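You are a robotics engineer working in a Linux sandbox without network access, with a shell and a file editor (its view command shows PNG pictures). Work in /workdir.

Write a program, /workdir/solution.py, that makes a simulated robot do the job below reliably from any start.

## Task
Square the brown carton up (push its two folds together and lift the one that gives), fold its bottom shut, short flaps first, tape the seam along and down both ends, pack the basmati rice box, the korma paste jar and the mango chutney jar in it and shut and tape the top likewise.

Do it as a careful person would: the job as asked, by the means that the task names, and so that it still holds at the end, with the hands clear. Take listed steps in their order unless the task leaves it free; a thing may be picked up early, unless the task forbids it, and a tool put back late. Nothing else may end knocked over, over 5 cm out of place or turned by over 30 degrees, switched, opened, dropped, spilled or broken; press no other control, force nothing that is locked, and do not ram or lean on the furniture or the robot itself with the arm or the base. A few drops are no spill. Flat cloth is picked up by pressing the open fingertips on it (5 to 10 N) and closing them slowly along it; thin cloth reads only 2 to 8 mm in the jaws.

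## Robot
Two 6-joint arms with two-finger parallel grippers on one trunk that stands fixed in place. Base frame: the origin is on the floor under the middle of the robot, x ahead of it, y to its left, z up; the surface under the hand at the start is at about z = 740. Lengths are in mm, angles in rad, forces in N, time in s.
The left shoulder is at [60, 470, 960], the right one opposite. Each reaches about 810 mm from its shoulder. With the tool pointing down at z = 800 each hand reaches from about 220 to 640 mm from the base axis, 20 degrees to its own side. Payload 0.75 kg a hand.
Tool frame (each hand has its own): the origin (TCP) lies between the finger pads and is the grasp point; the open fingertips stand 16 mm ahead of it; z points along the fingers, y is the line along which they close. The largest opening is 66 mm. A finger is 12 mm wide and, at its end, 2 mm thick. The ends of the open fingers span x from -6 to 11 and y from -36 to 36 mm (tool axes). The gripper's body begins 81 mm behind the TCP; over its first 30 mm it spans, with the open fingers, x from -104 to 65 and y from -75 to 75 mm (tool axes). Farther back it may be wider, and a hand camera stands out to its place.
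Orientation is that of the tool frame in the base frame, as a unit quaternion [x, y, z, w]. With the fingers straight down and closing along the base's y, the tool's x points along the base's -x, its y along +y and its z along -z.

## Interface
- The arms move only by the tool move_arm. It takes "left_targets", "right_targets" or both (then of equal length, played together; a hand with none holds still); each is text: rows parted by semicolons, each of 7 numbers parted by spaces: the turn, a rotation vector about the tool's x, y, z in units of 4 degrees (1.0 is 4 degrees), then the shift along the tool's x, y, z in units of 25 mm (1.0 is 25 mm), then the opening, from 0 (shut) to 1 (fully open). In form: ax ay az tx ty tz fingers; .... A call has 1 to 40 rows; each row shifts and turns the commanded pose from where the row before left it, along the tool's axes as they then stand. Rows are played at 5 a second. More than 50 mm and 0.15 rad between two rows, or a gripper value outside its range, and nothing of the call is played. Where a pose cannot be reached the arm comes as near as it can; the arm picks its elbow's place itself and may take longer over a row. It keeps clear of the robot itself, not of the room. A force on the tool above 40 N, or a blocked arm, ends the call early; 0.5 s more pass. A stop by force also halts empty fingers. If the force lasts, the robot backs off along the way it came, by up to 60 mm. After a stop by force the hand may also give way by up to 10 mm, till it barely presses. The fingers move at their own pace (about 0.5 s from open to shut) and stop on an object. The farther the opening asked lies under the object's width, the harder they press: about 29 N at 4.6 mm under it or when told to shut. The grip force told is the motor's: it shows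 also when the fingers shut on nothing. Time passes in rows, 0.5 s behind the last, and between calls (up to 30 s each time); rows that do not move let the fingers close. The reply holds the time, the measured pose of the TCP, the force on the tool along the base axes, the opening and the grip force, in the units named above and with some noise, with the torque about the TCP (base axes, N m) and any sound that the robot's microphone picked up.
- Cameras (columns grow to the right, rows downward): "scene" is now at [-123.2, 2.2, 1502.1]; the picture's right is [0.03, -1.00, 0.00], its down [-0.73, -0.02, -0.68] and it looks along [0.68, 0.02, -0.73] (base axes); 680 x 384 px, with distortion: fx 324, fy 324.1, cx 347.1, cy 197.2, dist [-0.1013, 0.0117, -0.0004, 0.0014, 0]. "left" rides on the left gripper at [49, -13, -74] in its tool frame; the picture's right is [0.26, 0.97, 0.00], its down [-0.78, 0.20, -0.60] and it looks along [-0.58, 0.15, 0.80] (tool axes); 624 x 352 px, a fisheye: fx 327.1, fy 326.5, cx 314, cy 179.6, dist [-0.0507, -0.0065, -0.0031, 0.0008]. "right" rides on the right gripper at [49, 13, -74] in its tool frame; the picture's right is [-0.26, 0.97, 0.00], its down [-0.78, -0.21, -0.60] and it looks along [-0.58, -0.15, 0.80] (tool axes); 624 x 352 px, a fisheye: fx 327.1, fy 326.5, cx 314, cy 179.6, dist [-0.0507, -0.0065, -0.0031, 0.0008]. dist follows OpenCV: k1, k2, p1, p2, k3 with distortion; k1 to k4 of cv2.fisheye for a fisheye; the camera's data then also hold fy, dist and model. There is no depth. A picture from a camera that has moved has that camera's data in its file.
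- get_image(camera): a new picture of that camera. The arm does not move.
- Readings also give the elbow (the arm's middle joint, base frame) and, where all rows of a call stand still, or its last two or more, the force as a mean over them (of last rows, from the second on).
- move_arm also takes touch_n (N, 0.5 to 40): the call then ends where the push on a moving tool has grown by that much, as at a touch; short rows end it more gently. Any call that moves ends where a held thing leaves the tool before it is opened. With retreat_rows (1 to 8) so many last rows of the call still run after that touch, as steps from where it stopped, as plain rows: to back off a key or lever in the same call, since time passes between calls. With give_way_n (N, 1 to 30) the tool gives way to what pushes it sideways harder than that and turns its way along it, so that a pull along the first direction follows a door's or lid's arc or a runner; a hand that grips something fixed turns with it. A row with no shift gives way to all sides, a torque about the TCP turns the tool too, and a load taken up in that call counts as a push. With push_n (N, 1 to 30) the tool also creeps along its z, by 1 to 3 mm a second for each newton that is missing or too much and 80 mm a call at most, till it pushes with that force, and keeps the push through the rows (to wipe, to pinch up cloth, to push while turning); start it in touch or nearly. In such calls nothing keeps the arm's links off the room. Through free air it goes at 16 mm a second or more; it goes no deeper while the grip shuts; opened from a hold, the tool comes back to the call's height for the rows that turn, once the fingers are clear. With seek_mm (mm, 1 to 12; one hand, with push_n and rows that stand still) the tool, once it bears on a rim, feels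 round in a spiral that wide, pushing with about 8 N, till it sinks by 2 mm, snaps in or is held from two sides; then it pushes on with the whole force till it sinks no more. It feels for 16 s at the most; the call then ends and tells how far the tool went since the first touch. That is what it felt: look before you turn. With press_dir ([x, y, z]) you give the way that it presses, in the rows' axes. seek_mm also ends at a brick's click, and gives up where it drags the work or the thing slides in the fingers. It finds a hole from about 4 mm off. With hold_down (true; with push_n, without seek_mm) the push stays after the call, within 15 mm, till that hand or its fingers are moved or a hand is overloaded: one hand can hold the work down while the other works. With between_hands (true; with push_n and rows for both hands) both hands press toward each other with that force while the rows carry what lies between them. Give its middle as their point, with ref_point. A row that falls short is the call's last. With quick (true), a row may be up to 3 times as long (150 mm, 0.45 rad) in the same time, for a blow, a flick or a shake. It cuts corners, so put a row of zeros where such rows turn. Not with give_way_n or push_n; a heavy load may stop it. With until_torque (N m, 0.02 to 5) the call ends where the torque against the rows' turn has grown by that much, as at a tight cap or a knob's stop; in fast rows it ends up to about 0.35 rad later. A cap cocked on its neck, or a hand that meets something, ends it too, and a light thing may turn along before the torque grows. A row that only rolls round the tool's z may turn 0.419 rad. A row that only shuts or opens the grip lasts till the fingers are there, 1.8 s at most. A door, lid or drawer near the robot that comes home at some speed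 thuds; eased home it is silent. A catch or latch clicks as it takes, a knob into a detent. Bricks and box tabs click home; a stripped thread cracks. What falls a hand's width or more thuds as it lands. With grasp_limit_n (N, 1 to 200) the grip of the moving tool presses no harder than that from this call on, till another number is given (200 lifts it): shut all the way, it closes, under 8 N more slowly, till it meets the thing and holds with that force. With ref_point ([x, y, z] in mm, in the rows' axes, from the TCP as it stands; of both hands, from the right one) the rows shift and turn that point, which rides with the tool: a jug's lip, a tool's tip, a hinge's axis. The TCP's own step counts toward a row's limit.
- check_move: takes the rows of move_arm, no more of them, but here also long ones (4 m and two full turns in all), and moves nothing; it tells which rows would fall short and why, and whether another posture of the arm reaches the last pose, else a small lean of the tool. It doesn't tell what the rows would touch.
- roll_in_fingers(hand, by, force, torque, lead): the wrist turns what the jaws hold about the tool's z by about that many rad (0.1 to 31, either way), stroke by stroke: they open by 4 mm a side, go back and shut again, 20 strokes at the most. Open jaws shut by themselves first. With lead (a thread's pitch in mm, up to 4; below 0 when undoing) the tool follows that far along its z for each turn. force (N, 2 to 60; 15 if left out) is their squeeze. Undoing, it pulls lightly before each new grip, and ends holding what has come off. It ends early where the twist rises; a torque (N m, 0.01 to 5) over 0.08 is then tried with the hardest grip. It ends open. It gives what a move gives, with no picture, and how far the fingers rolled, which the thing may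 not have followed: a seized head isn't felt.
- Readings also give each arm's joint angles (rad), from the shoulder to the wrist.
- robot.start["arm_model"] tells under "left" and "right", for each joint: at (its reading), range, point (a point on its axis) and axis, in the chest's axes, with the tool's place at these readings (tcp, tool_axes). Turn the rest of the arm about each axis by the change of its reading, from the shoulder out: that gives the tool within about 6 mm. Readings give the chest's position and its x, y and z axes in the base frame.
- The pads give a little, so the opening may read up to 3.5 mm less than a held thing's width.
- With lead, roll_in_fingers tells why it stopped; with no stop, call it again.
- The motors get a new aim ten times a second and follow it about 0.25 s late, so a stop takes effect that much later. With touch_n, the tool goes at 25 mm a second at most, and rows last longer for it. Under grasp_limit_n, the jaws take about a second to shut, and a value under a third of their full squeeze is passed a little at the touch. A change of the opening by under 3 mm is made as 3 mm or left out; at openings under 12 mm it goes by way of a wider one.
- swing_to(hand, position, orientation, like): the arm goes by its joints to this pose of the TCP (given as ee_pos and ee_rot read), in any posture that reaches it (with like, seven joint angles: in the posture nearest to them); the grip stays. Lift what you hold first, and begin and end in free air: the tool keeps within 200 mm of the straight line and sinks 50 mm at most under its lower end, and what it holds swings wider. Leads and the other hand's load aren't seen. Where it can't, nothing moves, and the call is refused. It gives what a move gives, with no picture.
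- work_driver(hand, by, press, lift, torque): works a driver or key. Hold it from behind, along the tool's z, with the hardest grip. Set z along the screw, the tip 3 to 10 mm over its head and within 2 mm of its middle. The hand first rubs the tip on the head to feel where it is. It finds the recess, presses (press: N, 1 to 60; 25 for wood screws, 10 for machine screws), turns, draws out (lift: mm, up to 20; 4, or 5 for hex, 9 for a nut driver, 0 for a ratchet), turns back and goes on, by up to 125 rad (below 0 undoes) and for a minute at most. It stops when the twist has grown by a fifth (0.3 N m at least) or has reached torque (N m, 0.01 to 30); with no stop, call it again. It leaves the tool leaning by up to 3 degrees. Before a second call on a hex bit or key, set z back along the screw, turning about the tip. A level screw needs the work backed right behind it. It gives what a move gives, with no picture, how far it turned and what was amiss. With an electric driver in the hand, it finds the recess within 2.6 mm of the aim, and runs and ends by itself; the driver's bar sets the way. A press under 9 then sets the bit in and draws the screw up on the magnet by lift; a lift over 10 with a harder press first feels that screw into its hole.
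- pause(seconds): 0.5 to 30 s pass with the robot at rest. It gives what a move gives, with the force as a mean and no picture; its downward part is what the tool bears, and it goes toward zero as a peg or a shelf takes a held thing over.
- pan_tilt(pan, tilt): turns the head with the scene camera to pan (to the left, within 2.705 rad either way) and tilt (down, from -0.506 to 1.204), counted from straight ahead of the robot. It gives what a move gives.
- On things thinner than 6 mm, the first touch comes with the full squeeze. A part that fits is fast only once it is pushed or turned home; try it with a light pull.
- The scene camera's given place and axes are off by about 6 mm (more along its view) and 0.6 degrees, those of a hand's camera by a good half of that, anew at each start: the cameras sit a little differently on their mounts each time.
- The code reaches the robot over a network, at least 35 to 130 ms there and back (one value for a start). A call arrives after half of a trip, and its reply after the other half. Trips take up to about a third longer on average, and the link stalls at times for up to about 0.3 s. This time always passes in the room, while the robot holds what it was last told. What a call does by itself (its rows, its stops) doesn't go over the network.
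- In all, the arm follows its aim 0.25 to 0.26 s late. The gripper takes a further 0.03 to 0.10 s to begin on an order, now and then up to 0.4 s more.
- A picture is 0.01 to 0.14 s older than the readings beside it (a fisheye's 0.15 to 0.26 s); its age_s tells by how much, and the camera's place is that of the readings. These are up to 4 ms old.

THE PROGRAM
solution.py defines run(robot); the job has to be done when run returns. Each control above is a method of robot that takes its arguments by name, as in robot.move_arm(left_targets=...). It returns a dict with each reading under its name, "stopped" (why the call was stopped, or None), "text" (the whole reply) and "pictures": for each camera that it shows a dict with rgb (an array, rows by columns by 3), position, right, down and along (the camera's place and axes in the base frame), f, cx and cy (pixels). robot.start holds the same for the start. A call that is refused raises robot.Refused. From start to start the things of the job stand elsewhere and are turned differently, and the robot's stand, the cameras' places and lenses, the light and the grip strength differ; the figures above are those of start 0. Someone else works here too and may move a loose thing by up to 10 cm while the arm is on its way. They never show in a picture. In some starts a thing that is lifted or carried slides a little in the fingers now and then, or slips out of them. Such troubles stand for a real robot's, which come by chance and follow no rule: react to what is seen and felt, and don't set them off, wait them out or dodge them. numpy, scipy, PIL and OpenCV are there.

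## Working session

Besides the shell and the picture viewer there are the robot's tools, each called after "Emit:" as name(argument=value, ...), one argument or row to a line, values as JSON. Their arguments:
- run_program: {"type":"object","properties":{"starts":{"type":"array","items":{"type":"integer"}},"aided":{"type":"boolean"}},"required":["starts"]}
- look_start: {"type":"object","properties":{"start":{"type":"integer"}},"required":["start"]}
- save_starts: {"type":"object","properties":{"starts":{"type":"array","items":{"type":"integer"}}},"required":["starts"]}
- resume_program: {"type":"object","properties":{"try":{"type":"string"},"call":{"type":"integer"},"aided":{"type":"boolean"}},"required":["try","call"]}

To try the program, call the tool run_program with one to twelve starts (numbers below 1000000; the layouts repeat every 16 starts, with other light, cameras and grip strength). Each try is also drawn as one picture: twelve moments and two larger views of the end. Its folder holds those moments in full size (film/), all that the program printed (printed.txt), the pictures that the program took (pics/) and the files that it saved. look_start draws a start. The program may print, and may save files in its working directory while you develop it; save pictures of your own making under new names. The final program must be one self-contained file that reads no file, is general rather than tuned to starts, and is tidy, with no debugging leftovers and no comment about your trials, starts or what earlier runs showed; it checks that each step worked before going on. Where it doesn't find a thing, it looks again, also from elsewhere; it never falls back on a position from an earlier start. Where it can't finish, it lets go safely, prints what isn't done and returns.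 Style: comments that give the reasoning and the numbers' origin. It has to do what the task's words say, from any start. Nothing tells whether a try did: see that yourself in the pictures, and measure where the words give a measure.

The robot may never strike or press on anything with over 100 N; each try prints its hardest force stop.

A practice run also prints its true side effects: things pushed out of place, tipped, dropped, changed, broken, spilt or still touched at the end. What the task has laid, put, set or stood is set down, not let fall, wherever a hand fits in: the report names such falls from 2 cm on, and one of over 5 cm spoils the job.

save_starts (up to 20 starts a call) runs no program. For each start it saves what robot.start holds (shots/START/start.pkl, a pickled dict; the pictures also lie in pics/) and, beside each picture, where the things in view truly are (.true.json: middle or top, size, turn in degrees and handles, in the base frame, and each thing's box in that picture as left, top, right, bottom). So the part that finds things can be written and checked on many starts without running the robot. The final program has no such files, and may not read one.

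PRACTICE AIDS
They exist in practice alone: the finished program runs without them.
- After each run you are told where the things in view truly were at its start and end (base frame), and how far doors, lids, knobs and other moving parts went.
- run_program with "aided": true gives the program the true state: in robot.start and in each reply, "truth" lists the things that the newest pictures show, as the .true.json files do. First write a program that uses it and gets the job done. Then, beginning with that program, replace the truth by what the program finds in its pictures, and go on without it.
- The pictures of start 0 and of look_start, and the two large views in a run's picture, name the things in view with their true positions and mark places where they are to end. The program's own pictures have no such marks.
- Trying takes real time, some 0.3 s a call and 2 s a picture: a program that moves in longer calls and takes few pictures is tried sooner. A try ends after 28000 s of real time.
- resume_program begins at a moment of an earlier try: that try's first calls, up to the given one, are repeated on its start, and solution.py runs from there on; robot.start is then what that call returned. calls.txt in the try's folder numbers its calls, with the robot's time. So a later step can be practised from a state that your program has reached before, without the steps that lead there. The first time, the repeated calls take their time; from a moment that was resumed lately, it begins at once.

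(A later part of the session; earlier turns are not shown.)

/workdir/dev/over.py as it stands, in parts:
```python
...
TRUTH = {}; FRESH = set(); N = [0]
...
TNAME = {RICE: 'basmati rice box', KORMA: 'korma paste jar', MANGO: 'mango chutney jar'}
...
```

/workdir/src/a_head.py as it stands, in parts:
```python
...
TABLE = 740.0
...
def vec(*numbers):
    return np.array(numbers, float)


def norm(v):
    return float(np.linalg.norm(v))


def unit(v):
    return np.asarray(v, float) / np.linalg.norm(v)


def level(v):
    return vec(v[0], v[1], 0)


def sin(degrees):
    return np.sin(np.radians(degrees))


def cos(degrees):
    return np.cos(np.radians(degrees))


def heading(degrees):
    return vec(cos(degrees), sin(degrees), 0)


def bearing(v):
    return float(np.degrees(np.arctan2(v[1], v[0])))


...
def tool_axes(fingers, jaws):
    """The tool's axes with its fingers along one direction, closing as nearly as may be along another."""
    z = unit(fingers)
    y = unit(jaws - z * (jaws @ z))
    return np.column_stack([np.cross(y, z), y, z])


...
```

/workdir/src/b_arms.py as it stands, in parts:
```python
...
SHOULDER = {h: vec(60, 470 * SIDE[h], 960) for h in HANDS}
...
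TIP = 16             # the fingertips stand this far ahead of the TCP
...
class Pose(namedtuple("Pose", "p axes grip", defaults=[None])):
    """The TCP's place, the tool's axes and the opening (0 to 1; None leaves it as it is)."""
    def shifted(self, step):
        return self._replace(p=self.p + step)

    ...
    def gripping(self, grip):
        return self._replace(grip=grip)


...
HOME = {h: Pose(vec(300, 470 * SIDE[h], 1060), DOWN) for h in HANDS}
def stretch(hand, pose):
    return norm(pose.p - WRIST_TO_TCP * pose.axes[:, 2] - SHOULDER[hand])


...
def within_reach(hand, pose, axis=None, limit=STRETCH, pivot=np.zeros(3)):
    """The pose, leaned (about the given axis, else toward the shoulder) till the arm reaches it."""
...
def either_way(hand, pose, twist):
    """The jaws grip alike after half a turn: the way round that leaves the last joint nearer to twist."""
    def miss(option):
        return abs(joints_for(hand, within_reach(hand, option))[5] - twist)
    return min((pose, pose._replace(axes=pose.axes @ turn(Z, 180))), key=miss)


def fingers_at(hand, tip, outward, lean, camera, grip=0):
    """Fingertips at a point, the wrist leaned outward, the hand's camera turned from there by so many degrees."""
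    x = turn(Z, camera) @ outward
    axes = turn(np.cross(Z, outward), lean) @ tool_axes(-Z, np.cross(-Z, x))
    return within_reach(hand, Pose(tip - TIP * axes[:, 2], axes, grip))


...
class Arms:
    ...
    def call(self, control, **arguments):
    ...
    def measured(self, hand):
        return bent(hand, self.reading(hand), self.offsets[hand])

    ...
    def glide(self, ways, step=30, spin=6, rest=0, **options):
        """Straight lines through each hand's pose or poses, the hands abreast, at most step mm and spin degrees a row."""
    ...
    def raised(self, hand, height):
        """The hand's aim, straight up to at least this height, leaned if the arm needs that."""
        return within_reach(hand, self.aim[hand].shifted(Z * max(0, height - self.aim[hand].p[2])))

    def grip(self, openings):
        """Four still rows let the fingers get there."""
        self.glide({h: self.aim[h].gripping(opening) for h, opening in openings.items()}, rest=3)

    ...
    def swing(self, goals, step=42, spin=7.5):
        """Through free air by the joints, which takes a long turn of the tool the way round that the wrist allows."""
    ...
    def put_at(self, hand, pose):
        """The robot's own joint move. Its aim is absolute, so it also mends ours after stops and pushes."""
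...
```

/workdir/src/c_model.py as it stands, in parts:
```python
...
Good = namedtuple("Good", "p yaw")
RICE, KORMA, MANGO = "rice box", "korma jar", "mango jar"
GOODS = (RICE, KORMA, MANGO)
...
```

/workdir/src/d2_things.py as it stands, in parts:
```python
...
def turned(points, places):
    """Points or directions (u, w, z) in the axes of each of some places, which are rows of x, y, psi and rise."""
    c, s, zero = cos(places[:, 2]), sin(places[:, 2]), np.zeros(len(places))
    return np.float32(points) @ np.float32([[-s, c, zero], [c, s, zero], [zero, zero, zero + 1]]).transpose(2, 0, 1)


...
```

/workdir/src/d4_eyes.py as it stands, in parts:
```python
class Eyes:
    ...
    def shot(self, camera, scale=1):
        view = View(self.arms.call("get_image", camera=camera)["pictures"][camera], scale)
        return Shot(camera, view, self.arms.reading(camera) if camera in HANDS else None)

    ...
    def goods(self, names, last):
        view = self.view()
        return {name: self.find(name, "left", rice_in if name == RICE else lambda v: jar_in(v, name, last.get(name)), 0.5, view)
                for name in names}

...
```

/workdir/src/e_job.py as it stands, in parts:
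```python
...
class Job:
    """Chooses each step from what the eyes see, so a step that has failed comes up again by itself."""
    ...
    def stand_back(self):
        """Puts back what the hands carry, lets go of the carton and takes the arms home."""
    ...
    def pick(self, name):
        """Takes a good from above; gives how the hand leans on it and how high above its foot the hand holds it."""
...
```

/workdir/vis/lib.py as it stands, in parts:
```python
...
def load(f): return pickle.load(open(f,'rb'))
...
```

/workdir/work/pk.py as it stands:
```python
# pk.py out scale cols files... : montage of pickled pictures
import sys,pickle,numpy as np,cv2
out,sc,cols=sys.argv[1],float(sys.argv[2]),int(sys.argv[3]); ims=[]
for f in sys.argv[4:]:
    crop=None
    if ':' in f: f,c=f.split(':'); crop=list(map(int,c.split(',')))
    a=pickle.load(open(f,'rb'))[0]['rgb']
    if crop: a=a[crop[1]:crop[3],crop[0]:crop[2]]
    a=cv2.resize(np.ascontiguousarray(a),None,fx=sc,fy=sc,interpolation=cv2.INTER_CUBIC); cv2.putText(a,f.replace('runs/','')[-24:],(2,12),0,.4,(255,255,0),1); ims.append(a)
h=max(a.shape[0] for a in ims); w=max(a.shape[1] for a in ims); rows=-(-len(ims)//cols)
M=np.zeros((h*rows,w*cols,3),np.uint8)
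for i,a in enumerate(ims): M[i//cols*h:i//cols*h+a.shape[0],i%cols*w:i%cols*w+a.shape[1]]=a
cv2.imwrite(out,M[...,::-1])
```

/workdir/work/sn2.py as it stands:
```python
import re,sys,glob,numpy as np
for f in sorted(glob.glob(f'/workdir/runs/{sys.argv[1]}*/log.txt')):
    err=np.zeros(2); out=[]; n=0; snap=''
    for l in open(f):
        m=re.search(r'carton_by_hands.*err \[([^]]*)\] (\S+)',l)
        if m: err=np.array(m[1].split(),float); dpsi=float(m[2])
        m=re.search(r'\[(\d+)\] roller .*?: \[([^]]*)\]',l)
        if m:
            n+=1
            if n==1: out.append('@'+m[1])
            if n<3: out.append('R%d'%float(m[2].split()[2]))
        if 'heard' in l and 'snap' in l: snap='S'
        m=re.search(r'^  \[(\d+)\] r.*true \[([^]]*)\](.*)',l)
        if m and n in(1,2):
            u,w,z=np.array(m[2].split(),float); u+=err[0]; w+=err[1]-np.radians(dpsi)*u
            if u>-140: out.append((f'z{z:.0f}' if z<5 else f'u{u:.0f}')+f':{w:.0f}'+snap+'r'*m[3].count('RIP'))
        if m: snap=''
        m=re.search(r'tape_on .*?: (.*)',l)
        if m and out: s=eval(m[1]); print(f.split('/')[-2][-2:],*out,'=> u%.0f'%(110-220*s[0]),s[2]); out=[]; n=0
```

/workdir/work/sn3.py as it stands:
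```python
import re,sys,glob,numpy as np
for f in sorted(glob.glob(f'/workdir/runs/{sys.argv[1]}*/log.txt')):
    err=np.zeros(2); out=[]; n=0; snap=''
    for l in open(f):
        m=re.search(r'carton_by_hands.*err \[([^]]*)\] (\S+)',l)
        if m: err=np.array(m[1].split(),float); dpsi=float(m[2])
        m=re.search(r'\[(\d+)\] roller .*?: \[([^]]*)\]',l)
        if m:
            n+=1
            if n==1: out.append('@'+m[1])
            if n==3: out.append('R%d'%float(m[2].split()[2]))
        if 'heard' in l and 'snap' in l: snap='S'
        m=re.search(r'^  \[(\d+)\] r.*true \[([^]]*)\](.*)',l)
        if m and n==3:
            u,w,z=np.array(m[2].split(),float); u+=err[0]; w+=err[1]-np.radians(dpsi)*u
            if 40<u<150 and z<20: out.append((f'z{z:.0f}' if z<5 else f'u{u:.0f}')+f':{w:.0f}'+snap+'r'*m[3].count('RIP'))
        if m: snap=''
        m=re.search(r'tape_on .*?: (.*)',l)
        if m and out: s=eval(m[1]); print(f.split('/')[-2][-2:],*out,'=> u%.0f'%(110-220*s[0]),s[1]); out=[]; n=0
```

Emit:
resume_program(
  try="136_start58",
  call=439,
  aided=true,
)

```text
start 58: the program ran to its end; ended at 1174 s after 86 calls; force stops 0; side effects: none; picture: runs/140_start58/film.png
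truly, at the start (base frame, mm): brown carton middle [445.0, -55.0, 742.0], turned -90.0 degrees; basmati rice box middle [572.0, 280.0, 773.0], turned 40.0 degrees; brown carton inside top [400.0, -55.0, 818.0], turned -90.0 degrees; korma paste jar middle [610.0, 165.0, 773.0], turned 123.0 degrees; mango chutney jar middle [447.0, 241.0, 773.0], turned -113.0 degrees; lid middle [447.0, 241.0, 802.0], turned -113.0 degrees; brown carton front bottom flap middle [356.0, -55.0, 742.0], turned to 0.0 degrees (shut 90.0, open 0.0); brown carton left bottom flap middle [360.0, -20.0, 748.0], turned to 0.0 degrees (shut 90.0, open 0.0); gold star middle [445.0, 395.0, 777.0], turned -90.0 degrees; brown carton back bottom flap middle [356.0, -205.0, 751.0], turned to 0.0 degrees (shut 90.0, open 0.0); brown carton left wall middle [445.0, -20.0, 748.0], turned to 2.0 degrees (shut 90.0, open 0.0); brown carton back wall middle [445.0, -205.0, 751.0], turned to 178.0 degrees (shut 90.0, open 0.0); red candle middle [532.0, 423.0, 773.0], turned 90.0 degrees; wooden bead middle [380.0, 456.0, 752.0], turned 90.0 degrees; white candle middle [532.0, 468.0, 773.0], turned 90.0 degrees; wooden bead middle [442.0, 487.0, 752.0], turned 90.0 degrees
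truly, at the end (base frame, mm): brown carton middle [392.0, 16.0, 792.0], turned -31.0 degrees; wooden bead middle [380.0, 456.0, 752.0], turned 90.0 degrees; wooden bead middle [380.0, 518.0, 752.0], turned 90.0 degrees; gold star middle [445.0, 395.0, 777.0], turned -90.0 degrees; wooden bead middle [380.0, 580.0, 752.0], turned 90.0 degrees; wooden bead middle [442.0, 487.0, 752.0], turned 90.0 degrees; red tape gun middle [456.0, -466.0, 769.0], turned 11.0 degrees; wooden bead middle [442.0, 549.0, 752.0], turned 90.0 degrees; white candle middle [532.0, 468.0, 773.0], turned 90.0 degrees; white candle middle [532.0, 513.0, 773.0], turned 90.0 degrees; red candle middle [532.0, 423.0, 773.0], turned 90.0 degrees; red candle middle [532.0, 558.0, 773.0], turned 90.0 degrees; white candle middle [577.0, 468.0, 773.0], turned 90.0 degrees; red candle middle [577.0, 513.0, 773.0], turned 90.0 degrees; white candle middle [577.0, 423.0, 773.0], turned 90.0 degrees; candle holder middle [555.0, 490.0, 748.0], turned -90.0 degrees
truly, parts that move: brown carton front bottom flap turns from 90 (shut) to 0 (open) degrees: 0 at the start, -4.7 to 90.4 on the way, 90 at the end; brown carton left bottom flap turns from 90 (shut) to 0 (open) degrees: 0 at the start, 0 to 149.2 on the way, 89.7 at the end; brown carton back bottom flap turns from 90 (shut) to 0 (open) degrees: 0 at the start, -3.1 to 90.4 on the way, 90 at the end; brown carton left wall turns from 90 (shut) to 0 (open) degrees: 2 at the start, 2 to 135 on the way, 87.9 at the end; brown carton back wall turns from 90 (shut) to 0 (open) degrees: 178 at the start, 45 to 178 on the way, 92.1 at the end; brown carton left top flap turns from 90 (shut) to 0 (open) degrees: 0 at the start, -75.5 to 109.9 on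 the way, 90 at the end; brown carton front top flap turns from 90 (shut) to 0 (open) degrees: 0 at the start, -75.1 to 90.3 on the way, 90.3 at the end; brown carton back top flap turns from 90 (shut) to 0 (open) degrees: 0 at the start, -76.4 to 90.4 on the way, 90.2 at the end
```

```bash
cd /workdir; for r in 139 140; do python3 work/sn2.py $r; python3 work/sn3.py $r; done; ./tl 139_start64 7 22; W=150 ./sl 62 2 4 136 | grep -v score | tail -32
```

```text
64 @450 R11 z-53:-3Srr z-57:-1 z-56:0 z-34:1Sr z-14:4r u-96:15 u-91:15 R22 u-90:-6 u-86:-2r u-45:-0r u19:-1rr => u-110 68
64 @450 R23 u65:0rr u114:-3r u110:-10 z-12:-0 z-24:-1r z-25:1 z-28:-0r z-49:-1r z-40:1 => u-110 68
58 @471 R10 z-53:-2r z-61:6 z-61:5 z-32:5Sr z-12:7r u-111:15 u-92:20 R26 u-92:-1 u-83:4r u-45:2r u21:-1rr => u-110 68
58 @471 R27 u63:-1rr u113:-4r u108:-17 z-11:-2 z-23:-4r z-25:-4 z-27:-2r z-51:-1r z-42:-1 => u-110 68
 [450] roller 0.1s: [184. 35. 11.5] at [-172.1 -9.2 828.6] true [-165.1 -10.9 831.5]
 [451] e[-2 -1 -11] F[1 0 -1] w21.8 | est [-149 1 -33] true [-141 0 -30]
 >>[452] heard: rip, snap, rip
 [452] e[12 -26 -26] F[21 -2 -8] w21.8 | est [-125 -9 -51] true [-124 -6 -53] RIP RIP
 [453] e[12 -27 -26] F[21 -1 -7] w22.1 | est [-120 -10 -51] true [-123 -4 -57]
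 [454] e[15 -30 -25] F[20 -2 -7] w22.1 | est [-120 -10 -51] true [-123 -3 -56]
 >>[455] heard: snap, rip
 [455] e[12 -28 -31] F[9 -2 -12] w22.4 | est [-118 -8 -27] true [-122 -2 -34] RIP
 [456] e[14 -29 -32] F[9 -2 -12] w22.4 | est [-118 -5 -8] true [-122 1 -14] RIP
 [457] e[-1 -1 -28] F[10 4 -7] w21.8 | est [-97 5 17] true [-91 12 19]
 [458] e[1 0 -27] F[16 7 -4] w21.8 | est [-91 3 23] true [-86 12 24]
 [459] roller 0.1s: [184.5 35. 22.5] at [-91.3 14. 868.6] true [-85.6 12.3 870.5]
 [460] e[0 0 -25] F[15 7 -2] w21.8 | est [-90 -7 23] true [-85 -9 25]
 [461] e[-1 -1 -30] F[10 4 4] w21.8 | est [-89 -1 11] true [-81 -5 14] RIP
 [462] e[1 -2 9] F[10 4 2] w21.8 | est [-49 2 11] true [-40 -3 14] RIP
 [463] e[1 -2 8] F[9 4 3] w21.8 | est [15 2 11] true [24 -3 14] RIP RIP
 [78] l [506 166 798] e[-2 2 -3] F[-6 4 5] w45.0 | (445,-105) -0 lw=2
 [79] l [504 167 795] e[-2 1 -6] F[4 -2 2] w56.0 | (445,-105) -0 lw=2
 [80] l [502 170 890] e[-4 4 -25] F[2 0 -6] w56.0 | (445,-105) -0 lw=2
 [81] l [303 469 1056] e[-203 303 141] F[7 -1 2] w56.0 | 
-- @81
 [82] carton 0.3s: lying [445.2 -110.9] psi -0.3 sh 2 flaps [0 0 0 0 0 0 0 0] | err [-5.9 0.2] -0.3 true sh 2 [0 0 0 0 0 0 0 0] tilt 0
 [83] goods 0.3s: r [509.8 167. 0. ] -45 err [7.8 -2. ] -0 z 773 tilt 0 | k [374. 221. 0.] 0 err [7. -1.] 0 z 773 tilt 0 | m [627. 135. 0.] 0 err [8. 
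== 4 make_room @81 t=146 real 228
 [84] room 0.1s: 
 [85] l [618 140 971] e[-4 2 -14] F[-14 7 -2] w66.0 | (445,-105) -0 lw=2
 [86] l [617 140 833] e[-5 2 -10] F[-15 9 1] w66.0 | (445,-105) -0 lw=2
 [87] l [622 137 833] e[-4 1 -11] F[-18 9 0] w66.0 | (445,-105) -0 lw=2
 [88] good_under_hand 0.1s: m [622.6 134.5 1. ] -21 err [3.6 -3.5] 0 z 773 tilt 0
 [89] l [619 138 833] e[-3 1 -11] F[-18 9 1] w66.0 | (445,-105) -0 lw=2
 [90] l [620 138 812] e[-2 1 -6] F[2 -1 3] w66.0 | (445,-105) -0 lw=2
 [91] l [620 138 802] e[-2 1 -6] F[2 -1 5] w66.0 | (445,-105) -0 lw=2
 [92] l [617 139 795] e[-2 2 -8] F[3 -1 3] w66.0 | (445,-105) -0 lw=2
 [93] l [618 138 795] e[-2 2 -8] F[-6 4 6] w49.0 | (445,-105) -0 lw=2
 >>[94] stopped in row 8 (left hand): the held thing left the tool; the commanded pose is now the measured one
 [94] l [617 140 884] e[-2 3 -31] F[-2 2 -1] | (445,-105) -0 lw=2
make_room: stopped in row 8 (left hand): the held thing left the tool; the commanded pose is now the measured one
!! [94] stopped in row 8 (left hand): the held thing left the tool; the commanded pose is now the measured one :: play:290 < glide:304 < put:1315 < ma
 [96] l [617 140 1024] e[-1 0 -16] F[2 -1 -5] | (445,-105) -0 
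 [97] r [299 -470 1053] e[-1 0 -7] F[-2 -1 -1] w66.0 | (445,-105) -0 
 [98] l [302 470 1057] e[-315 330 17] F[7 1 1] | 
 [99] r [298 -470 1053] e[-2 0 -7] F[-1 0 -5] w66.0 | 
-- @99
 [100] carton 0.7s: lying [445.2 -110.9] psi -0.3 sh 2 flaps [0 0 0 0 0 0 0 0] | err [-5.9 0.2] -0.3 true sh 2 [0 0 0 0 0 0 0 0] tilt 0
 [102] l [301 470 1056] e[1 0 -4] F[3 0 0] w66.0 | (445,-105) -0 
 [104] l [301 470 1056] e[1 0 -4] F[2 -1 1] w66.0 | 
 [104] goods 0.3s: r [509. 167. 0.] -45 err [7. -2.] -0 z 773 tilt 0 | k [374. 221. 0.] 0 err [7. -1.] 0 z 773 tilt 0 | m [368. 227. 0.] 0 err [-212. 
 [105] gun 0.1s: [448.7 -523.2] 10 err [-5.3 -2.2] 0
```

```bash
cd /workdir; grep -H "^!!.*left the tool" runs/*/log.txt | sed 's/; the commanded.*:: / /; s/runs.//; s/.log.txt//; s/play:[0-9]* < glide:[0-9]* < //' | cut -c1-150; ls runs | awk -F_ '$1>=110' | wc -l; python3 - <<'E'
import json,glob
f=sorted(glob.glob('/workdir/shots/0/**/*scene*.true.json',recursive=True))[0]
d=json.load(open(f))
for t in (d if isinstance(d,list) else d.get('things',d)):
    if any(k in t['name'] for k in('rice','jar','lid')): print(t)
E
sed -n 1,50p src/e_job.py; sed -n 166,302p src/e_job.py
```

```text
111_start33:!! [293] stopped in row 4 (right hand): the held thing left the tool play:267 < swing:310 < put_gun_back:1606 < tape:1706
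127_start41:!! [323] stopped in row 6 (left hand): the held thing left the tool put:1194 < pack:1273
127_start44:!! [45] stopped in row 7 (left hand): the held thing left the tool put:1194 < make_room:1258
127_start50:!! [23] stopped in row 6 (left hand): the held thing left the tool put:1194 < make_room:1258
127_start53:!! [204] stopped in row 2 (right hand): the held thing left the tool shift:292 < set_down:346 < stand_up:1427
130_start43:!! [71] stopped in row 6 (left hand): the held thing left the tool put:1299 < make_room:1363
130_start46:!! [442] stopped in row 36 (right hand): the held thing left the tool play:290 < swing:333 < put_gun_back:1731 < tape:1892
131_start43:!! [50] stopped in row 6 (left hand): the held thing left the tool put:1305 < make_room:1371
131_start47:!! [308] stopped in row 14 (left hand): the held thing left the tool put:1305 < pack:1387
131_start49:!! [94] stopped in row 7 (left hand): the held thing left the tool put:1305 < make_room:1371
136_start62:!! [94] stopped in row 8 (left hand): the held thing left the tool put:1315 < make_room:1385
136_start62:!! [319] stopped in row 6 (left hand): the held thing left the tool put:1315 < pack:1401
95
{'name': 'basmati rice box', 'centre': [599.0, 146.0, 773.0], 'size': [105.0, 46.0, 66.0], 'yaw': 169.0, 'tilt': 0, 'foot_top_z': [740.0, 806.0], 'box': [294, 187, 307, 213]}
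{'name': 'korma paste jar', 'centre': [384.0, 104.0, 773.0], 'size': [54.0, 54.0, 66.0], 'yaw': -155.0, 'tilt': 0, 'foot_top_z': [740.0, 806.0], 'box': [304, 246, 325, 265]}
{'name': 'mango chutney jar', 'centre': [480.0, 38.0, 773.0], 'size': [54.0, 54.0, 66.0], 'yaw': 110.0, 'tilt': 0, 'foot_top_z': [740.0, 806.0], 'box': [331, 219, 350, 237]}
{'name': 'lid', 'centre': [384.0, 104.0, 802.0], 'size': [46.0, 46.0, 14.0], 'yaw': -155.0, 'tilt': 0, 'foot_top_z': [795.0, 809.0], 'box': [305, 236, 323, 253]}
{'name': 'lid', 'centre': [480.0, 38.0, 802.0], 'size': [46.0, 46.0, 14.0], 'yaw': 110.0, 'tilt': 0, 'foot_top_z': [795.0, 809.0], 'box': [333, 209, 349, 224]}

# ------------------------------------------------------------------------------------------------
# The job
# ------------------------------------------------------------------------------------------------

# Where the carton is worked on. Only near this place and turn do both hands reach all its flaps
# and the tape gun both its end walls. The table's edge may be as far out as x = 300.
WORK = Frame((358, -50), 58)
LYING_AT = Frame((415, -85), 0)
STANDING_AT = Frame((352, -50), 0)
# What the carton and the left fingers sweep: while it lies, and while it is turned over.
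SWEPT = ([LYING_AT.at(u, w, 0) for u in (-300, 135) for w in (-127, 127)] + [LYING_AT.at(240, 0, 0)]
         + [WORK.at(u, w, 0) for u in (-120, 120) for w in (-90, 170)])

MOST_TRIES = 8


def both(make):
    return {hand: make(hand, SIDE[hand]) for hand in HANDS}


def on_flap(hand, frame, outward, half, hinge, angle, radius, lean, camera, gap=6, aside=0):
    """Fingertips gap mm outside a flap that stands at an angle, radius mm from its hinge."""
    tip = (frame.c + outward * (half - radius * sin(angle) + gap * cos(angle))
           + Z * (hinge + radius * cos(angle) + gap * sin(angle)) + aside)
    return fingers_at(hand, tip, outward, lean, camera)


def on_short_flap(hand, frame, stance, angle, radius, lean, push=0, camera=-135, **more):
    """Only turned by 45 degrees does the gripper fit between the long flaps."""
    outward = SIDE[hand] * frame.u
    pose = on_flap(hand, frame, outward, HALF_LONG, HINGE[stance] - SHORT_DROP, angle, radius, lean, camera, **more)
    return pose.shifted(overreach(hand, pose.p, -push * outward))


def on_long_flap(hand, frame, stance, angle, radius=60, gap=6, up=0):
    s = SIDE[hand]
    tip = frame.at(s * 18, s * (HALF_SHORT - radius * sin(angle) + gap * cos(angle)),
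                   HINGE[stance] + radius * cos(angle) + gap * sin(angle) + up)
    return fingers_at(hand, tip, s * unit(WORK.u + 0.8 * WORK.w), 30, 180)


def pinching(frame, point, pitch, swung=0):
    """Jaws that close on a flap whose hinge runs along u, the fingers pitched down from w."""
    fingers = frame.w * cos(pitch) - Z * sin(pitch)
    return Pose(point, tool_axes(fingers, np.cross(frame.u, fingers)) @ turn(Y, swung))


class Job:
    """Chooses each step from what the eyes see, so a step that has failed comes up again by itself."""

    @staticmethod
    def grip_on(name, good):
        p = vec(good.p[0], good.p[1], TABLE + 57)
        if name == RICE:
            pose = either_way("left", Pose(p, tool_axes(-Z, heading(good.yaw + 90))), 0)
        else:
            pose = Pose(p, tool_axes(-Z, np.cross(Z, p - SHOULDER["left"])))
        return pose

    def pick(self, name):
        """Takes a good from above; gives how the hand leans on it and how high above its foot the hand holds it."""
        arms, good = self.arms, self.goods[name]
        plain = self.grip_on(name, good)
        # Leaned about its fingertips, the hand keeps both of them as far from the top's edges as before.
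        grip = within_reach("left", plain, pivot=TIP * Z)
        arms.swing({"left": within_reach("left", grip.shifted(190 * Z)).gripping(1)})
        for _ in range(3):
            hover = grip.shifted(Z * (48 + abs(grip.axes[2, 1]) * OPENING / 2))
            arms.glide({"left": hover}, step=20, rest=1)
            arms.settle({"left": hover.p})
            # The hand's camera errs as the hand's readings do, so what it sees is right for the hand.
            guess, good = good, self.eyes.good_under_hand(name, good)
            plain = plain.turned(Z, good.yaw - guess.yaw if name == RICE else 0).shifted(level(good.p - guess.p))
            grip = within_reach("left", plain.shifted(np.clip(good.p[2], -8, 8) * Z), pivot=TIP * Z)
            if norm(level(good.p - guess.p)) < 20:
                break
        miss = grip.p - arms.measured("left").p
        arms.glide({"left": Pose(arms.aim["left"].p + level(miss), grip.axes)}, step=8)
        for share in (0.7, 0.3):
            arms.shift({"left": share * miss[2] * Z}, step=8, rest=1)
            # In free air the hand hangs below its aim.
            if arms.measured("left").p[2] > arms.aim["left"].p[2] + 6:
                raise Setback(f"a finger stands on the {name}")
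        arms.settle({"left": grip.p}, weights=(1, 1, 1))
        arms.grip({"left": 0})
        if not 36 < arms.width("left") < 58:
            raise Setback(f"the {name} is not in the jaws")
        held = arms.measured("left").p
        self.good_rest = Pose(level(held) + TABLE * Z, grip.axes), held[2] - TABLE
        return plain.axes.T @ grip.axes, held[2] - TABLE

    def put(self, foot, height, over, aside=np.zeros(3)):
        """Carries the good at the height over, lowers it so far aside of its place, slides it there and sets it down."""
        arms = self.arms
        arms.glide({"left": arms.raised("left", over)}, step=15)
        arms.swing({"left": within_reach("left", foot.shifted(aside + Z * (over - foot.p[2])))}, step=25, spin=6)

        def above(step):
            return within_reach("left", foot.shifted(step + height * Z), limit=FULL_STRETCH - 8)

        hover = above(aside + 75 * Z)
        arms.glide({"left": hover}, step=12, rest=1)
        arms.settle({"left": hover.p})
        low = arms.aim["left"].p - hover.p + 30 * Z
        arms.glide({"left": [above(low + aside), above(low)]}, step=8, rest=1)
        arms.set_down({"left": foot.p[2] + height})
        self.good_rest = None
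        arms.let_go({"left": (arms.width("left") + 11) / OPENING})
        arms.glide({"left": arms.raised("left", over)}, step=12)

    def off_the_work(self, points):
        """How far each point lies outside what the work sweeps, the flat carton's present place included."""
        corners = SWEPT + [self.carton.frame.at(u, w, 0) for u, w in ((135, -127), (235, 0), (135, 127))
                           if self.carton.stance == LYING]
        hull = cv2.convexHull(np.float32(corners)[:, :2].copy())
        return np.array([-cv2.pointPolygonTest(hull, (p[0], p[1]), True) for p in points])

    def too_far(self, name):
        """Only with the hand leaned can the arm reach it, and so it couldn't be put into the carton."""
        return stretch("left", self.grip_on(name, self.goods[name])) > STRETCH

    def in_the_way(self, name):
        good = self.goods[name]
        if name in self.parked and norm(good.p - self.parked[name].p) < 25:
            return False
        return self.too_far(name) or (self.carton.stance == LYING and
                                      self.off_the_work(discs(name, good.p, good.yaw)).min() < JAR_RADIUS + 22)

    def parking(self, name, room):
        """The roomiest spot near the work, and outside it, where the hand can take the thing from straight above."""
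        x, y = np.mgrid[260:620:8, 100:520:8]
        spots = np.stack([x.ravel(), y.ravel(), 0 * x.ravel()], 1).astype(float)
        reach = np.linalg.norm(spots - level(SHOULDER["left"]), axis=1)
        spots = spots[(reach > 235) & (reach < 550)]
        best = None
        for yaw in (90, 135, 0) if name == RICE else (0,):
            outside = np.min([self.off_the_work(disc) for disc in discs(name, spots, yaw)], 0) - JAR_RADIUS
            free = np.min([room(disc) for disc in discs(name, spots, yaw)], 0) - JAR_RADIUS
            cost = outside + 10 * np.maximum(0, 30 - free) + 40 * np.maximum(0, 36 - outside) + 1e5 * (free < 10)
            if name in self.parked:
                # It did not get or stay there, so another spot is better.
                cost += 300 * (np.linalg.norm(spots - self.parked[name].p, axis=1) < 40)
            if best is None or cost.min() < best[0]:
                best = cost.min(), Good(spots[cost.argmin()], yaw)
        if best[0] >= 1e4:
            raise Setback(f"there is no room to put the {name} aside")
        return best[1]

    def make_room(self):
        name = min(filter(self.in_the_way, self.goods), key=lambda n: norm(self.goods[n].p - SHOULDER["left"]))
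        spot = self.parking(name, self.eyes.room(name, self.goods))
        lean, height = self.pick(name)
        # A leaned grip must keep its lean; turn it so that the wrist stays bent, off its singular straight.
        plain = self.grip_on(name, spot)
        options = [Pose(plain.p, turn(Z, spin) @ plain.axes @ lean)
                   for spin in ((0, 180) if name == RICE else (0, 60, -60, 120, -120))]

        def awkward(pose):
            q = joints_for("left", pose)
            if q is None or (pose.p - 104 * pose.axes[:, 0])[0] < 200:
                return 1e3
            return abs(q[5]) / 10 + max(0, abs(q[5]) - 160) * 10 + max(0, 25 - q[4]) * 2

        self.parked[name] = spot
        self.put(Pose(spot.p + TABLE * Z, min(options, key=awkward).axes), height, TABLE + 175)
        self.goods[name] = spot
        self.arms.put_at("left", HOME["left"])

    # Each good's place (u, w), and where it is lowered, well clear of the others. The third of the
    # carton at the right end stays empty, for the right flap is creased through it.
    PLACES = {RICE: ((50, 0), (50, 0)), KORMA: ((12, -35), (-20, -20)), MANGO: ((12, 35), (-40, 24))}

    def pack(self):
        name, frame = next(iter(self.goods)), self.carton.frame
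        if (abs(frame.local(self.goods[name].p)[:2]) > (HALF_LONG, HALF_SHORT)).any():
            _, height = self.pick(name)
            (u, w), entry = self.PLACES[name]
            # The gripper's long side points to the carton's middle.
            grip = Pose(frame.at(u, w, TABLE + 2 * CARD + height), tool_axes(-Z, frame.u * np.sign(w or 1)))
            foot = (either_way("left", grip, 0) if name == RICE else grip).shifted(-height * Z)
            self.put(foot, height, TABLE + 275, frame.at(*entry, 0) - level(foot.p))
            self.arms.put_at("left", HOME["left"])
        self.packed.append(name)

    # --- squaring up ---------------------------------------------------------------------------
```

```bash
cd /workdir; sed -n 97,160p src/d2_things.py; sed -n 202,226p src/d2_things.py
```

```text
    if not len(spots):
        return 0, None
    fit, spot = climb(score, spots, (4, 4), 2)
    return fit, Good(level(spot), 0)


def rice_in(view):
    """The only blue thing: a box with blue ends and a blue and white top. Gives a score of about 1, too."""
    tint = tints(view)
    blue, cool = coloured(tint, BLUE), coloured(tint, COOL)
    spots = np.insert(lattice((480, 200), (300, 480), (60, 96)), 2, TABLE + 45, 1)
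    rough = spots[view.sample(blurred(blue, 12), spots).argmax()]
    if view.sample(blurred(blue, 12), rough[None])[0] < 0.04:
        return 0, None
    sight, (long, short) = rough - view.eye, RICE_HALF
    shares = np.linspace(-0.92, 0.92, 10)
    top, left, right = (patch(us, long * shares, GOOD_TOP) for us in (short * shares, short + vec(2, 7), -short - vec(2, 7)))
    end = patch(short * shares, -long, np.interp(shares, (-1, 1), (TABLE, GOOD_TOP)))

    def score(places):
        # Behind the top is the table. The near end counts by how large it appears, compared with the top.
        askew = places[:, 2] - bearing(sight)
        behind = np.where(askew < 0, shows(view, cool, left, places), shows(view, cool, right, places))
        size = cos(askew) * norm(level(sight)) * (GOOD_TOP - TABLE) / (-2 * long * sight[2])
        return shows(view, cool, top, places) - behind / 2 + size * (shows(view, blue, end, places) - 0.5)

    fit, (x, y, yaw, _) = climb(score, lattice((*rough[:2], bearing(sight), 0), (60, 48, 90, 0), (10, 8, 9, 0)), (6, 6, 10, 0), 3)
    return fit, Good(vec(x, y, 0), yaw)


def top_in(view, name, good):
    """A lid or the box's top from close above. Its size tells its height, which comes as the result's z."""
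    edges, tint = Edges(view), tints(view)
    image = blurred(coloured(tint, BLUE) if name == RICE else lid_coloured(view, tint), 2)
    if name == RICE:
        yaw, spin, tangents = good.yaw, 4, np.repeat([Y, X], (24, 24), 0)
        inner, line, outer = (np.vstack([patch((-short, short), np.linspace(-48, 48, 12), GOOD_TOP),
                                         patch(np.linspace(-20, 20, 12), (-long, long), GOOD_TOP)])
                              for long, short in RICE_HALF + vec(-2, 0, 2)[:, None])
    else:
        # On its near side the lid is seen against the jar, so only the far side has a contrast in colour.
        yaw, spin, tangents = bearing(good.p - view.eye), 0, arc(1, 0, 90, 450, 48)
        line = arc(LID_RADIUS, GOOD_TOP, count=48)
        inner, outer = (arc(LID_RADIUS + more, GOOD_TOP, -110, 110) for more in (-2, 2))

    def score(places):
        return (shows(view, image, inner, places) - shows(view, image, outer, places)
                + edges.support(placed(line, places), turned(tangents, places), edges.coarse).mean(-1))

    fit, (x, y, yaw, rise) = climb(score, lattice((*good.p[:2], yaw, -2), (28, 28, 2 * spin, 14), (14, 14, 2, 2)),
                                   (2, 2, spin, 6))
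    return fit, Good(vec(x, y, rise), yaw)


def gun_in(view):
    """The tape gun as it lies: a red hub in an orange roll, and a red handle. Gives a score of up to 1, too."""
    tint = tints(view)
    red, orange = coloured(tint, RED), coloured(tint, ORANGE)
    top = TABLE + 55

    def roll(places, middle=(0, 0)):
        return (shows(view, red, arc(32, top, middle=middle), places) + shows(view, orange, arc(46, top, middle=middle), places)) / 2

    _, hub = climb(roll, lattice((480, -400, 0, 0), (300, 400, 0, 0), (40, 50, 0, 0)), (6, 6, 0, 0), 2)
def room_in(view, name, goods):
    """A function that tells how far points on the table are from anything but bare pine and the good of that name."""
    step, (x0, y0) = 3, (120, -60)
    x, y = np.mgrid[x0:760:step, y0:640:step]
    table = np.dstack([x, y, np.full(x.shape, TABLE)])
    tint = view.sample(tints(view), table)
    bright = view.sample(np.log(blurred(view.rgb[..., 1], 0.6) + 10), table)
    # Wooden things have the table's colour, but unlike its grain, their edges also run away from the robot.
    edgy = abs(cv2.Sobel(blurred(bright, 1), cv2.CV_32F, 1, 0, scale=1 / 8))
    # Where the light is too much for the camera, pine looks pale, too.
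    pale = (tint.sum(-1) < -0.3) & (view.sample(view.rgb[..., 0], table) < 245)
    taken = (tint.sum(-1) > 0.33) | pale | (edgy > 0.055) | (bright < np.median(bright) - 1)
    # The red candles stand in a holder of pine, which reaches some 25 mm beyond them.
    taken |= ndimage.binary_dilation(coloured(tint, RED) > 0.5, iterations=8)
    own = np.vstack([arc(JAR_RADIUS + 9, z) + middle for middle in discs(name, *goods[name]) for z in (TABLE, GOOD_TOP)])
    hidden = cv2.convexHull(np.int32((view.onto(own, TABLE * Z, Z)[:, 1::-1] - (y0, x0)) / step))
    taken = ndimage.binary_opening(cv2.fillConvexPoly(np.uint8(taken), hidden, 0), np.ones((2, 2)))
    # In the shade, the rice box's white side has the table's colour.
    for other in set(goods) - {name}:
        for middle in discs(other, *goods[other]):
            taken |= np.hypot(x - middle[0], y - middle[1]) < JAR_RADIUS + 2
    # Knots in the wood are smaller than 400 square mm.
    labels, _ = ndimage.label(taken, np.ones((3, 3)))
    room = step * ndimage.distance_transform_edt(~taken | (np.bincount(labels.ravel())[labels] * step ** 2 < 400))
    return lambda points: read_off(room, (points[:, 1::-1] - (y0, x0)) / step)
```

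```bash
cd /workdir; ls runs/131_start47/p | awk '$0>="305" && $0<="320"' | tr '\n' ' '; ls runs/136_start62/p | awk '$0>="085" && $0<="106"' | tr '\n' ' '; python3 work/pk.py work/a.png 3 2 runs/136_start62/p/101s.pkl:220,160,370,290 runs/131_start47/p/315s.pkl:220,160,370,290;  python3 work/pk.py work/b.png 1 2 runs/136_start62/p/088l.pkl runs/136_start62/p/103l.pkl; python3 -c "
import cv2,numpy as np
a=cv2.imread('work/a.png');b=cv2.imread('work/b.png');w=max(a.shape[1],b.shape[1]);f=lambda x:np.pad(x,((0,0),(0,w-x.shape[1]),(0,0)));cv2.imwrite('work/a.png',np.vstack([f(a),f(b)]))"
```

```text
309s.pkl 314.true 314s.pkl 315s.pkl 317l.pkl 319l.pkl 088l.pkl 095s.pkl 100.true 100s.pkl 101s.pkl 103l.pkl 105s.pkl 
```

View /workdir/work/a.png

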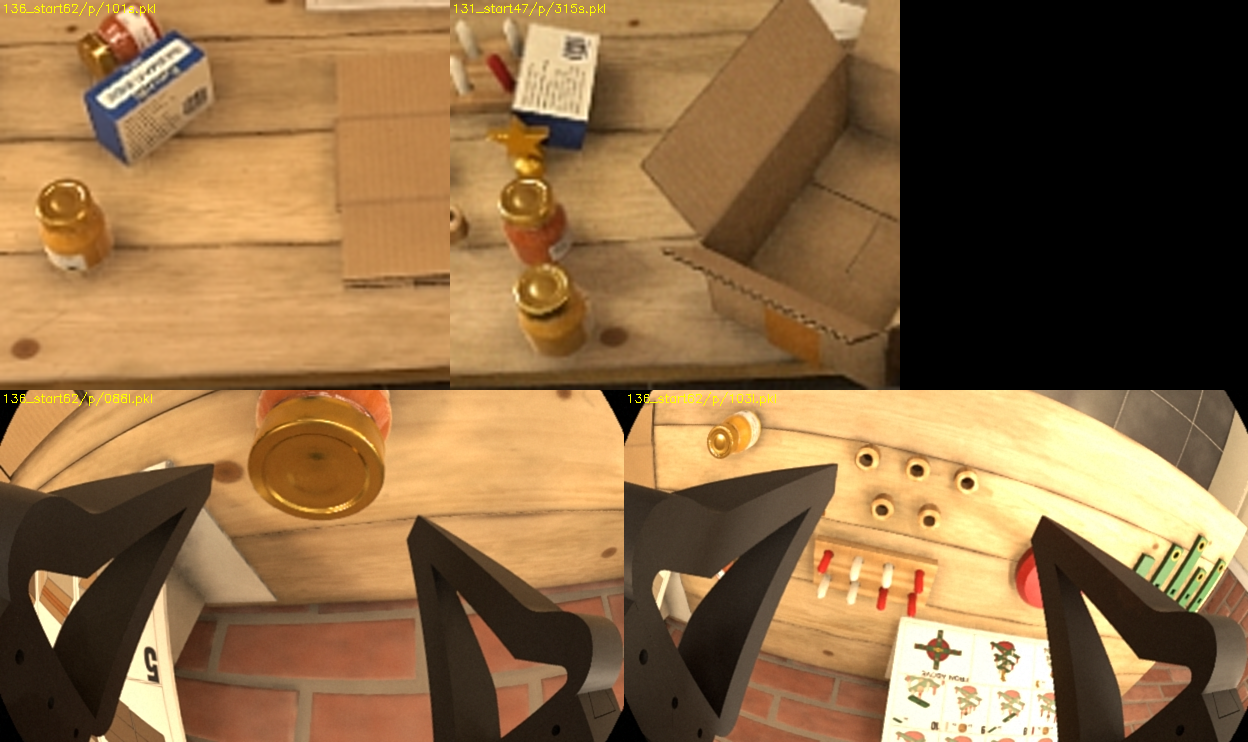

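```bash
cd /workdir; cat > work/tip.py <<'E'

RNG = np.random.default_rng()
def truth_of(s, name):
    r = s.arms.call('get_image', camera='scene'); T = r['truth']
    t = next((x for x in T if x['name'] == TNAME[name]), TRUTH[TNAME[name]]); c = vec(*t['centre'])
    if name == RICE: return Good(level(c), t['yaw']), t['tilt']
    lid = min((vec(*x['centre']) for x in T if x['name'] == 'lid'), key=lambda p: norm(p - c), default=c)
    return Good(level(c), bearing(lid - c)), t['tilt']
def knock(s, name, spot, yaw):
    arms = s.arms; lean, height = s.pick(name); s.good_rest = None
    arms.glide({'left': arms.raised('left', TABLE + 175)}, step=15)
    plain = either_way('left', Pose(vec(*spot, TABLE + 190), tool_axes(-Z, heading(yaw + 90))), 0)
    up = plain._replace(axes=plain.axes @ lean)
    axis = heading(yaw if name == RICE else yaw + 90)
    pose = min((up.turned(axis, a) for a in (52, -52)), key=lambda p: stretch('left', p))
    arms.swing({'left': pose}, step=25); low = pose.shifted(-(190 - (64 if name == RICE else 66)) * Z)
    arms.glide({'left': low}, step=12, rest=1); arms.grip({'left': 1})
    arms.glide({'left': [low.shifted(-45 * low.axes[:, 2]), pose.shifted(-45 * low.axes[:, 2])]}, step=12); arms.put_at('left', HOME['left'])
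def shoot(s, name):
    arms = s.arms; NOTE.clear(); NOTE.update(what='tipped scene'); g, tilt = truth_of(s, name); print('  now', name, g, tilt)
    for k, h in enumerate((230, 150, 95)):
        plain = either_way('left', Pose(g.p + vec(*RNG.uniform(-12, 12, 2), TABLE + h), tool_axes(-Z, heading(g.yaw + 90 + RNG.uniform(-20, 20)))), 0)
        arms.swing({'left': within_reach('left', plain).gripping(1)}); arms.call('pause', seconds=0.5)
        NOTE.clear(); NOTE.update(what='tipped hand', name=name, h=h, good=plain_good(g), tilt=tilt); arms.call('get_image', camera='left')
    arms.glide({'left': arms.raised('left', TABLE + 200)}); arms.put_at('left', HOME['left'])
def plain_good(g): return tuple(g)
def push_up(s, inward):
    arms = s.arms; NOTE.clear(); NOTE.update(what='tipped scene'); g, tilt = truth_of(s, RICE); print('  rice', g, tilt)
    if tilt < 45: return
    way = heading(g.yaw + 90); way *= np.sign(way @ (g.p - SHOULDER['left'])); edge = g.p + 33 * way + TABLE * Z
    def at(r, e): return fingers_at('left', edge - way * r * cos(e) + Z * r * sin(e), -way, 40, 180)
    arms.swing({'left': at(75, 28).shifted(-15 * way + 150 * Z)})
    arms.glide({'left': at(75, 28).shifted(-15 * way - 8 * Z)}, step=15, rest=1)
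    arms.glide({'left': at(75, 28).shifted(-8 * way + 12 * Z)}, step=8, rest=1)
    for e in (28, 38, 48, 60, 75, 95):
        arms.glide({'left': at(75 - inward * (e - 20) / 70, e).shifted(18 * Z)}, step=5)
        t = TRUTH[TNAME[RICE]]; m = arms.measured('left'); tip = m.p + TIP * m.axes[:, 2] - edge
        print('     ', e, 'tip', round(tip @ way), round(tip[2]), 'box', round((vec(*t['centre']) - edge) @ way), t['centre'][2] - TABLE, t['tilt'], t['yaw'])
    arms.glide({'left': arms.raised('left', TABLE + 220)}); arms.put_at('left', HOME['left'])
def tipping(s):
    s.goods = s.eyes.goods(GOODS, s.goods)
    for name in GOODS:
        g = s.goods[name]; d = g.p - level(SHOULDER['left'])
        try: knock(s, name, (g.p - unit(d) * max(0, norm(d) - 580))[:2], bearing(d) + RNG.uniform(-75, 75) + (90 if name == RICE else 0))
        except Setback as x: print('knock failed', x); s.stand_back()
        shoot(s, name)
    for inward in (10, 25): push_up(s, inward)
    truth_of(s, RICE); raise Enough
_next = Job.next_step
Job.tipping = tipping
Job.next_step = lambda s: _next(s) if not s.arms.offsets['left'].any() else s.tipping
E
./bld x=work/tip.py
```

```text
(no output)
```

Emit:
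run_program(
  starts=[64,58],
  aided=true,
)

```text
start 64: the program ran to its end; ended at 260 s after 142 calls; force stops 0; side effects: none; picture: runs/141_start64/film.png
truly, at the start (base frame, mm): basmati rice box middle [599.0, 146.0, 773.0], turned 169.0 degrees; brown carton inside top [360.0, -138.0, 818.0], turned -99.0 degrees; korma paste jar middle [384.0, 104.0, 773.0], turned -155.0 degrees; mango chutney jar middle [480.0, 38.0, 773.0], turned 110.0 degrees; brown carton back wall middle [380.0, -293.0, 751.0], turned to 178.0 degrees (shut 90.0, open 0.0); brown carton back top flap middle [468.0, -308.0, 751.0], turned to 0.0 degrees (shut 90.0, open 0.0); brown carton back bottom flap middle [293.0, -279.0, 751.0], turned to 0.0 degrees (shut 90.0, open 0.0); lid middle [384.0, 104.0, 802.0], turned -155.0 degrees; brown carton left wall middle [410.0, -111.0, 748.0], turned to 2.0 degrees (shut 90.0, open 0.0); brown carton front top flap middle [492.0, -160.0, 742.0], turned to 0.0 degrees (shut 90.0, open 0.0); brown carton front bottom flap middle [317.0, -131.0, 742.0], turned to 0.0 degrees (shut 90.0, open 0.0); brown carton left top flap middle [494.0, -125.0, 748.0], turned to 0.0 degrees (shut 90.0, open 0.0); brown carton left bottom flap middle [326.0, -97.0, 748.0], turned to 0.0 degrees (shut 90.0, open 0.0); lid middle [480.0, 38.0, 802.0], turned 110.0 degrees; carton leaflet middle [699.0, -169.0, 873.0], turned -84.0 degrees; red tape gun middle [438.0, -523.0, 769.0], turned 1.0 degrees
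truly, at the end (base frame, mm): brown carton middle [404.0, -145.0, 742.0], turned -99.0 degrees; basmati rice box middle [546.0, 182.0, 763.0], turned 86.0 degrees; brown carton inside top [360.0, -138.0, 818.0], turned -99.0 degrees; korma paste jar middle [383.0, 120.0, 767.0], turned -112.0 degrees; mango chutney jar middle [439.0, 57.0, 766.0], turned 33.0 degrees; wooden bead middle [380.0, 480.0, 752.0], turned 90.0 degrees; wooden bead middle [380.0, 418.0, 752.0], turned 90.0 degrees; wooden bead middle [380.0, 356.0, 752.0], turned 90.0 degrees; red tape gun middle [438.0, -523.0, 769.0], turned 1.0 degrees; wooden bead middle [442.0, 449.0, 752.0], turned 90.0 degrees; brown carton right bottom flap middle [291.0, -314.0, 744.0], turned to -0.0 degrees (shut 90.0, open 0.0); wooden bead middle [442.0, 387.0, 752.0], turned 90.0 degrees; brown carton right wall middle [375.0, -328.0, 744.0], turned to 2.0 degrees (shut 90.0, open 0.0); brown carton back bottom flap middle [293.0, -279.0, 751.0], turned to 0.0 degrees (shut 90.0, open 0.0); brown carton back wall middle [380.0, -293.0, 751.0], turned to 178.0 degrees (shut 90.0, open 0.0); gold star middle [445.0, 295.0, 777.0], turned -90.0 degrees
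truly, parts that move: brown carton back wall turns from 90 (shut) to 0 (open) degrees: 178 at the start, 178 to 178 on the way, 178 at the end; brown carton back top flap turns from 90 (shut) to 0 (open) degrees: 0 at the start, 0 to 0 on the way, 0 at the end; brown carton back bottom flap turns from 90 (shut) to 0 (open) degrees: 0 at the start, 0 to 0 on the way, 0 at the end; brown carton left wall turns from 90 (shut) to 0 (open) degrees: 2 at the start, 2 to 2 on the way, 2 at the end; brown carton front top flap turns from 90 (shut) to 0 (open) degrees: 0 at the start, 0 to 0 on the way, 0 at the end; brown carton front bottom flap turns from 90 (shut) to 0 (open) degrees: 0 at the start, 0 to 0 on the way, 0 at the end; brown carton left top flap turns from 90 (shut) to 0 (open) degrees: 0 at the start, 0 to 0 on the way, 0 at the end; brown carton left bottom flap turns from 90 (shut) to 0 (open) degrees: 0 at the start, 0 to 0 on the way, 0 at the end

start 58: the program ran to its end; ended at 247 s after 144 calls; force stops 0; side effects: none; picture: runs/141_start58/film.png
truly, at the start (base frame, mm): brown carton middle [445.0, -55.0, 742.0], turned -90.0 degrees; basmati rice box middle [572.0, 280.0, 773.0], turned 40.0 degrees; brown carton inside top [400.0, -55.0, 818.0], turned -90.0 degrees; korma paste jar middle [610.0, 165.0, 773.0], turned 123.0 degrees; mango chutney jar middle [447.0, 241.0, 773.0], turned -113.0 degrees; lid middle [447.0, 241.0, 802.0], turned -113.0 degrees; brown carton front bottom flap middle [356.0, -55.0, 742.0], turned to 0.0 degrees (shut 90.0, open 0.0); brown carton left bottom flap middle [360.0, -20.0, 748.0], turned to 0.0 degrees (shut 90.0, open 0.0); gold star middle [445.0, 395.0, 777.0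], turned -90.0 degrees; brown carton back bottom flap middle [356.0, -205.0, 751.0], turned to 0.0 degrees (shut 90.0, open 0.0); brown carton left wall middle [445.0, -20.0, 748.0], turned to 2.0 degrees (shut 90.0, open 0.0); brown carton back wall middle [445.0, -205.0, 751.0], turned to 178.0 degrees (shut 90.0, open 0.0); red candle middle [532.0, 423.0, 773.0], turned 90.0 degrees; wooden bead middle [380.0, 456.0, 752.0], turned 90.0 degrees; white candle middle [532.0, 468.0, 773.0], turned 90.0 degrees; wooden bead middle [442.0, 487.0, 752.0], turned 90.0 degrees
truly, at the end (base frame, mm): brown carton middle [445.0, -55.0, 742.0], turned -90.0 degrees; basmati rice box middle [586.0, 313.0, 763.0], turned 44.0 degrees; brown carton inside top [400.0, -55.0, 818.0], turned -90.0 degrees; korma paste jar middle [615.0, 182.0, 767.0], turned 160.0 degrees; mango chutney jar middle [440.0, 254.0, 767.0], turned -177.0 degrees; wooden bead middle [380.0, 456.0, 752.0], turned 90.0 degrees; wooden bead middle [380.0, 518.0, 752.0], turned 90.0 degrees; gold star middle [445.0, 395.0, 777.0], turned -90.0 degrees; wooden bead middle [380.0, 580.0, 752.0], turned 90.0 degrees; wooden bead middle [442.0, 487.0, 752.0], turned 90.0 degrees; red tape gun middle [454.0, -471.0, 769.0], turned 10.0 degrees; wooden bead middle [442.0, 549.0, 752.0], turned 90.0 degrees; white candle middle [532.0, 468.0, 773.0], turned 90.0 degrees; lid middle [439.0, 284.0, 767.0], turned -177.0 degrees; white candle middle [532.0, 513.0, 773.0], turned 90.0 degrees; red candle middle [532.0, 423.0, 773.0], turned 90.0 degrees
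truly, parts that move: brown carton front bottom flap turns from 90 (shut) to 0 (open) degrees: 0 at the start, 0 to 0 on the way, 0 at the end; brown carton left bottom flap turns from 90 (shut) to 0 (open) degrees: 0 at the start, 0 to 0 on the way, 0 at the end; brown carton back bottom flap turns from 90 (shut) to 0 (open) degrees: 0 at the start, 0 to 0 on the way, 0 at the end; brown carton left wall turns from 90 (shut) to 0 (open) degrees: 2 at the start, 2 to 2 on the way, 2 at the end; brown carton back wall turns from 90 (shut) to 0 (open) degrees: 178 at the start, 178 to 178 on the way, 178 at the end; brown carton left top flap turns from 90 (shut) to 0 (open) degrees: 0 at the start, 0 to 0 on the way, 0 at the end; brown carton front top flap turns from 90 (shut) to 0 (open) degrees: 0 at the start, 0 to 0 on the way, 0 at the end; brown carton back top flap turns from 90 (shut) to 0 (open) degrees: 0 at the start, 0 to 0 on the way, 0 at the end
```

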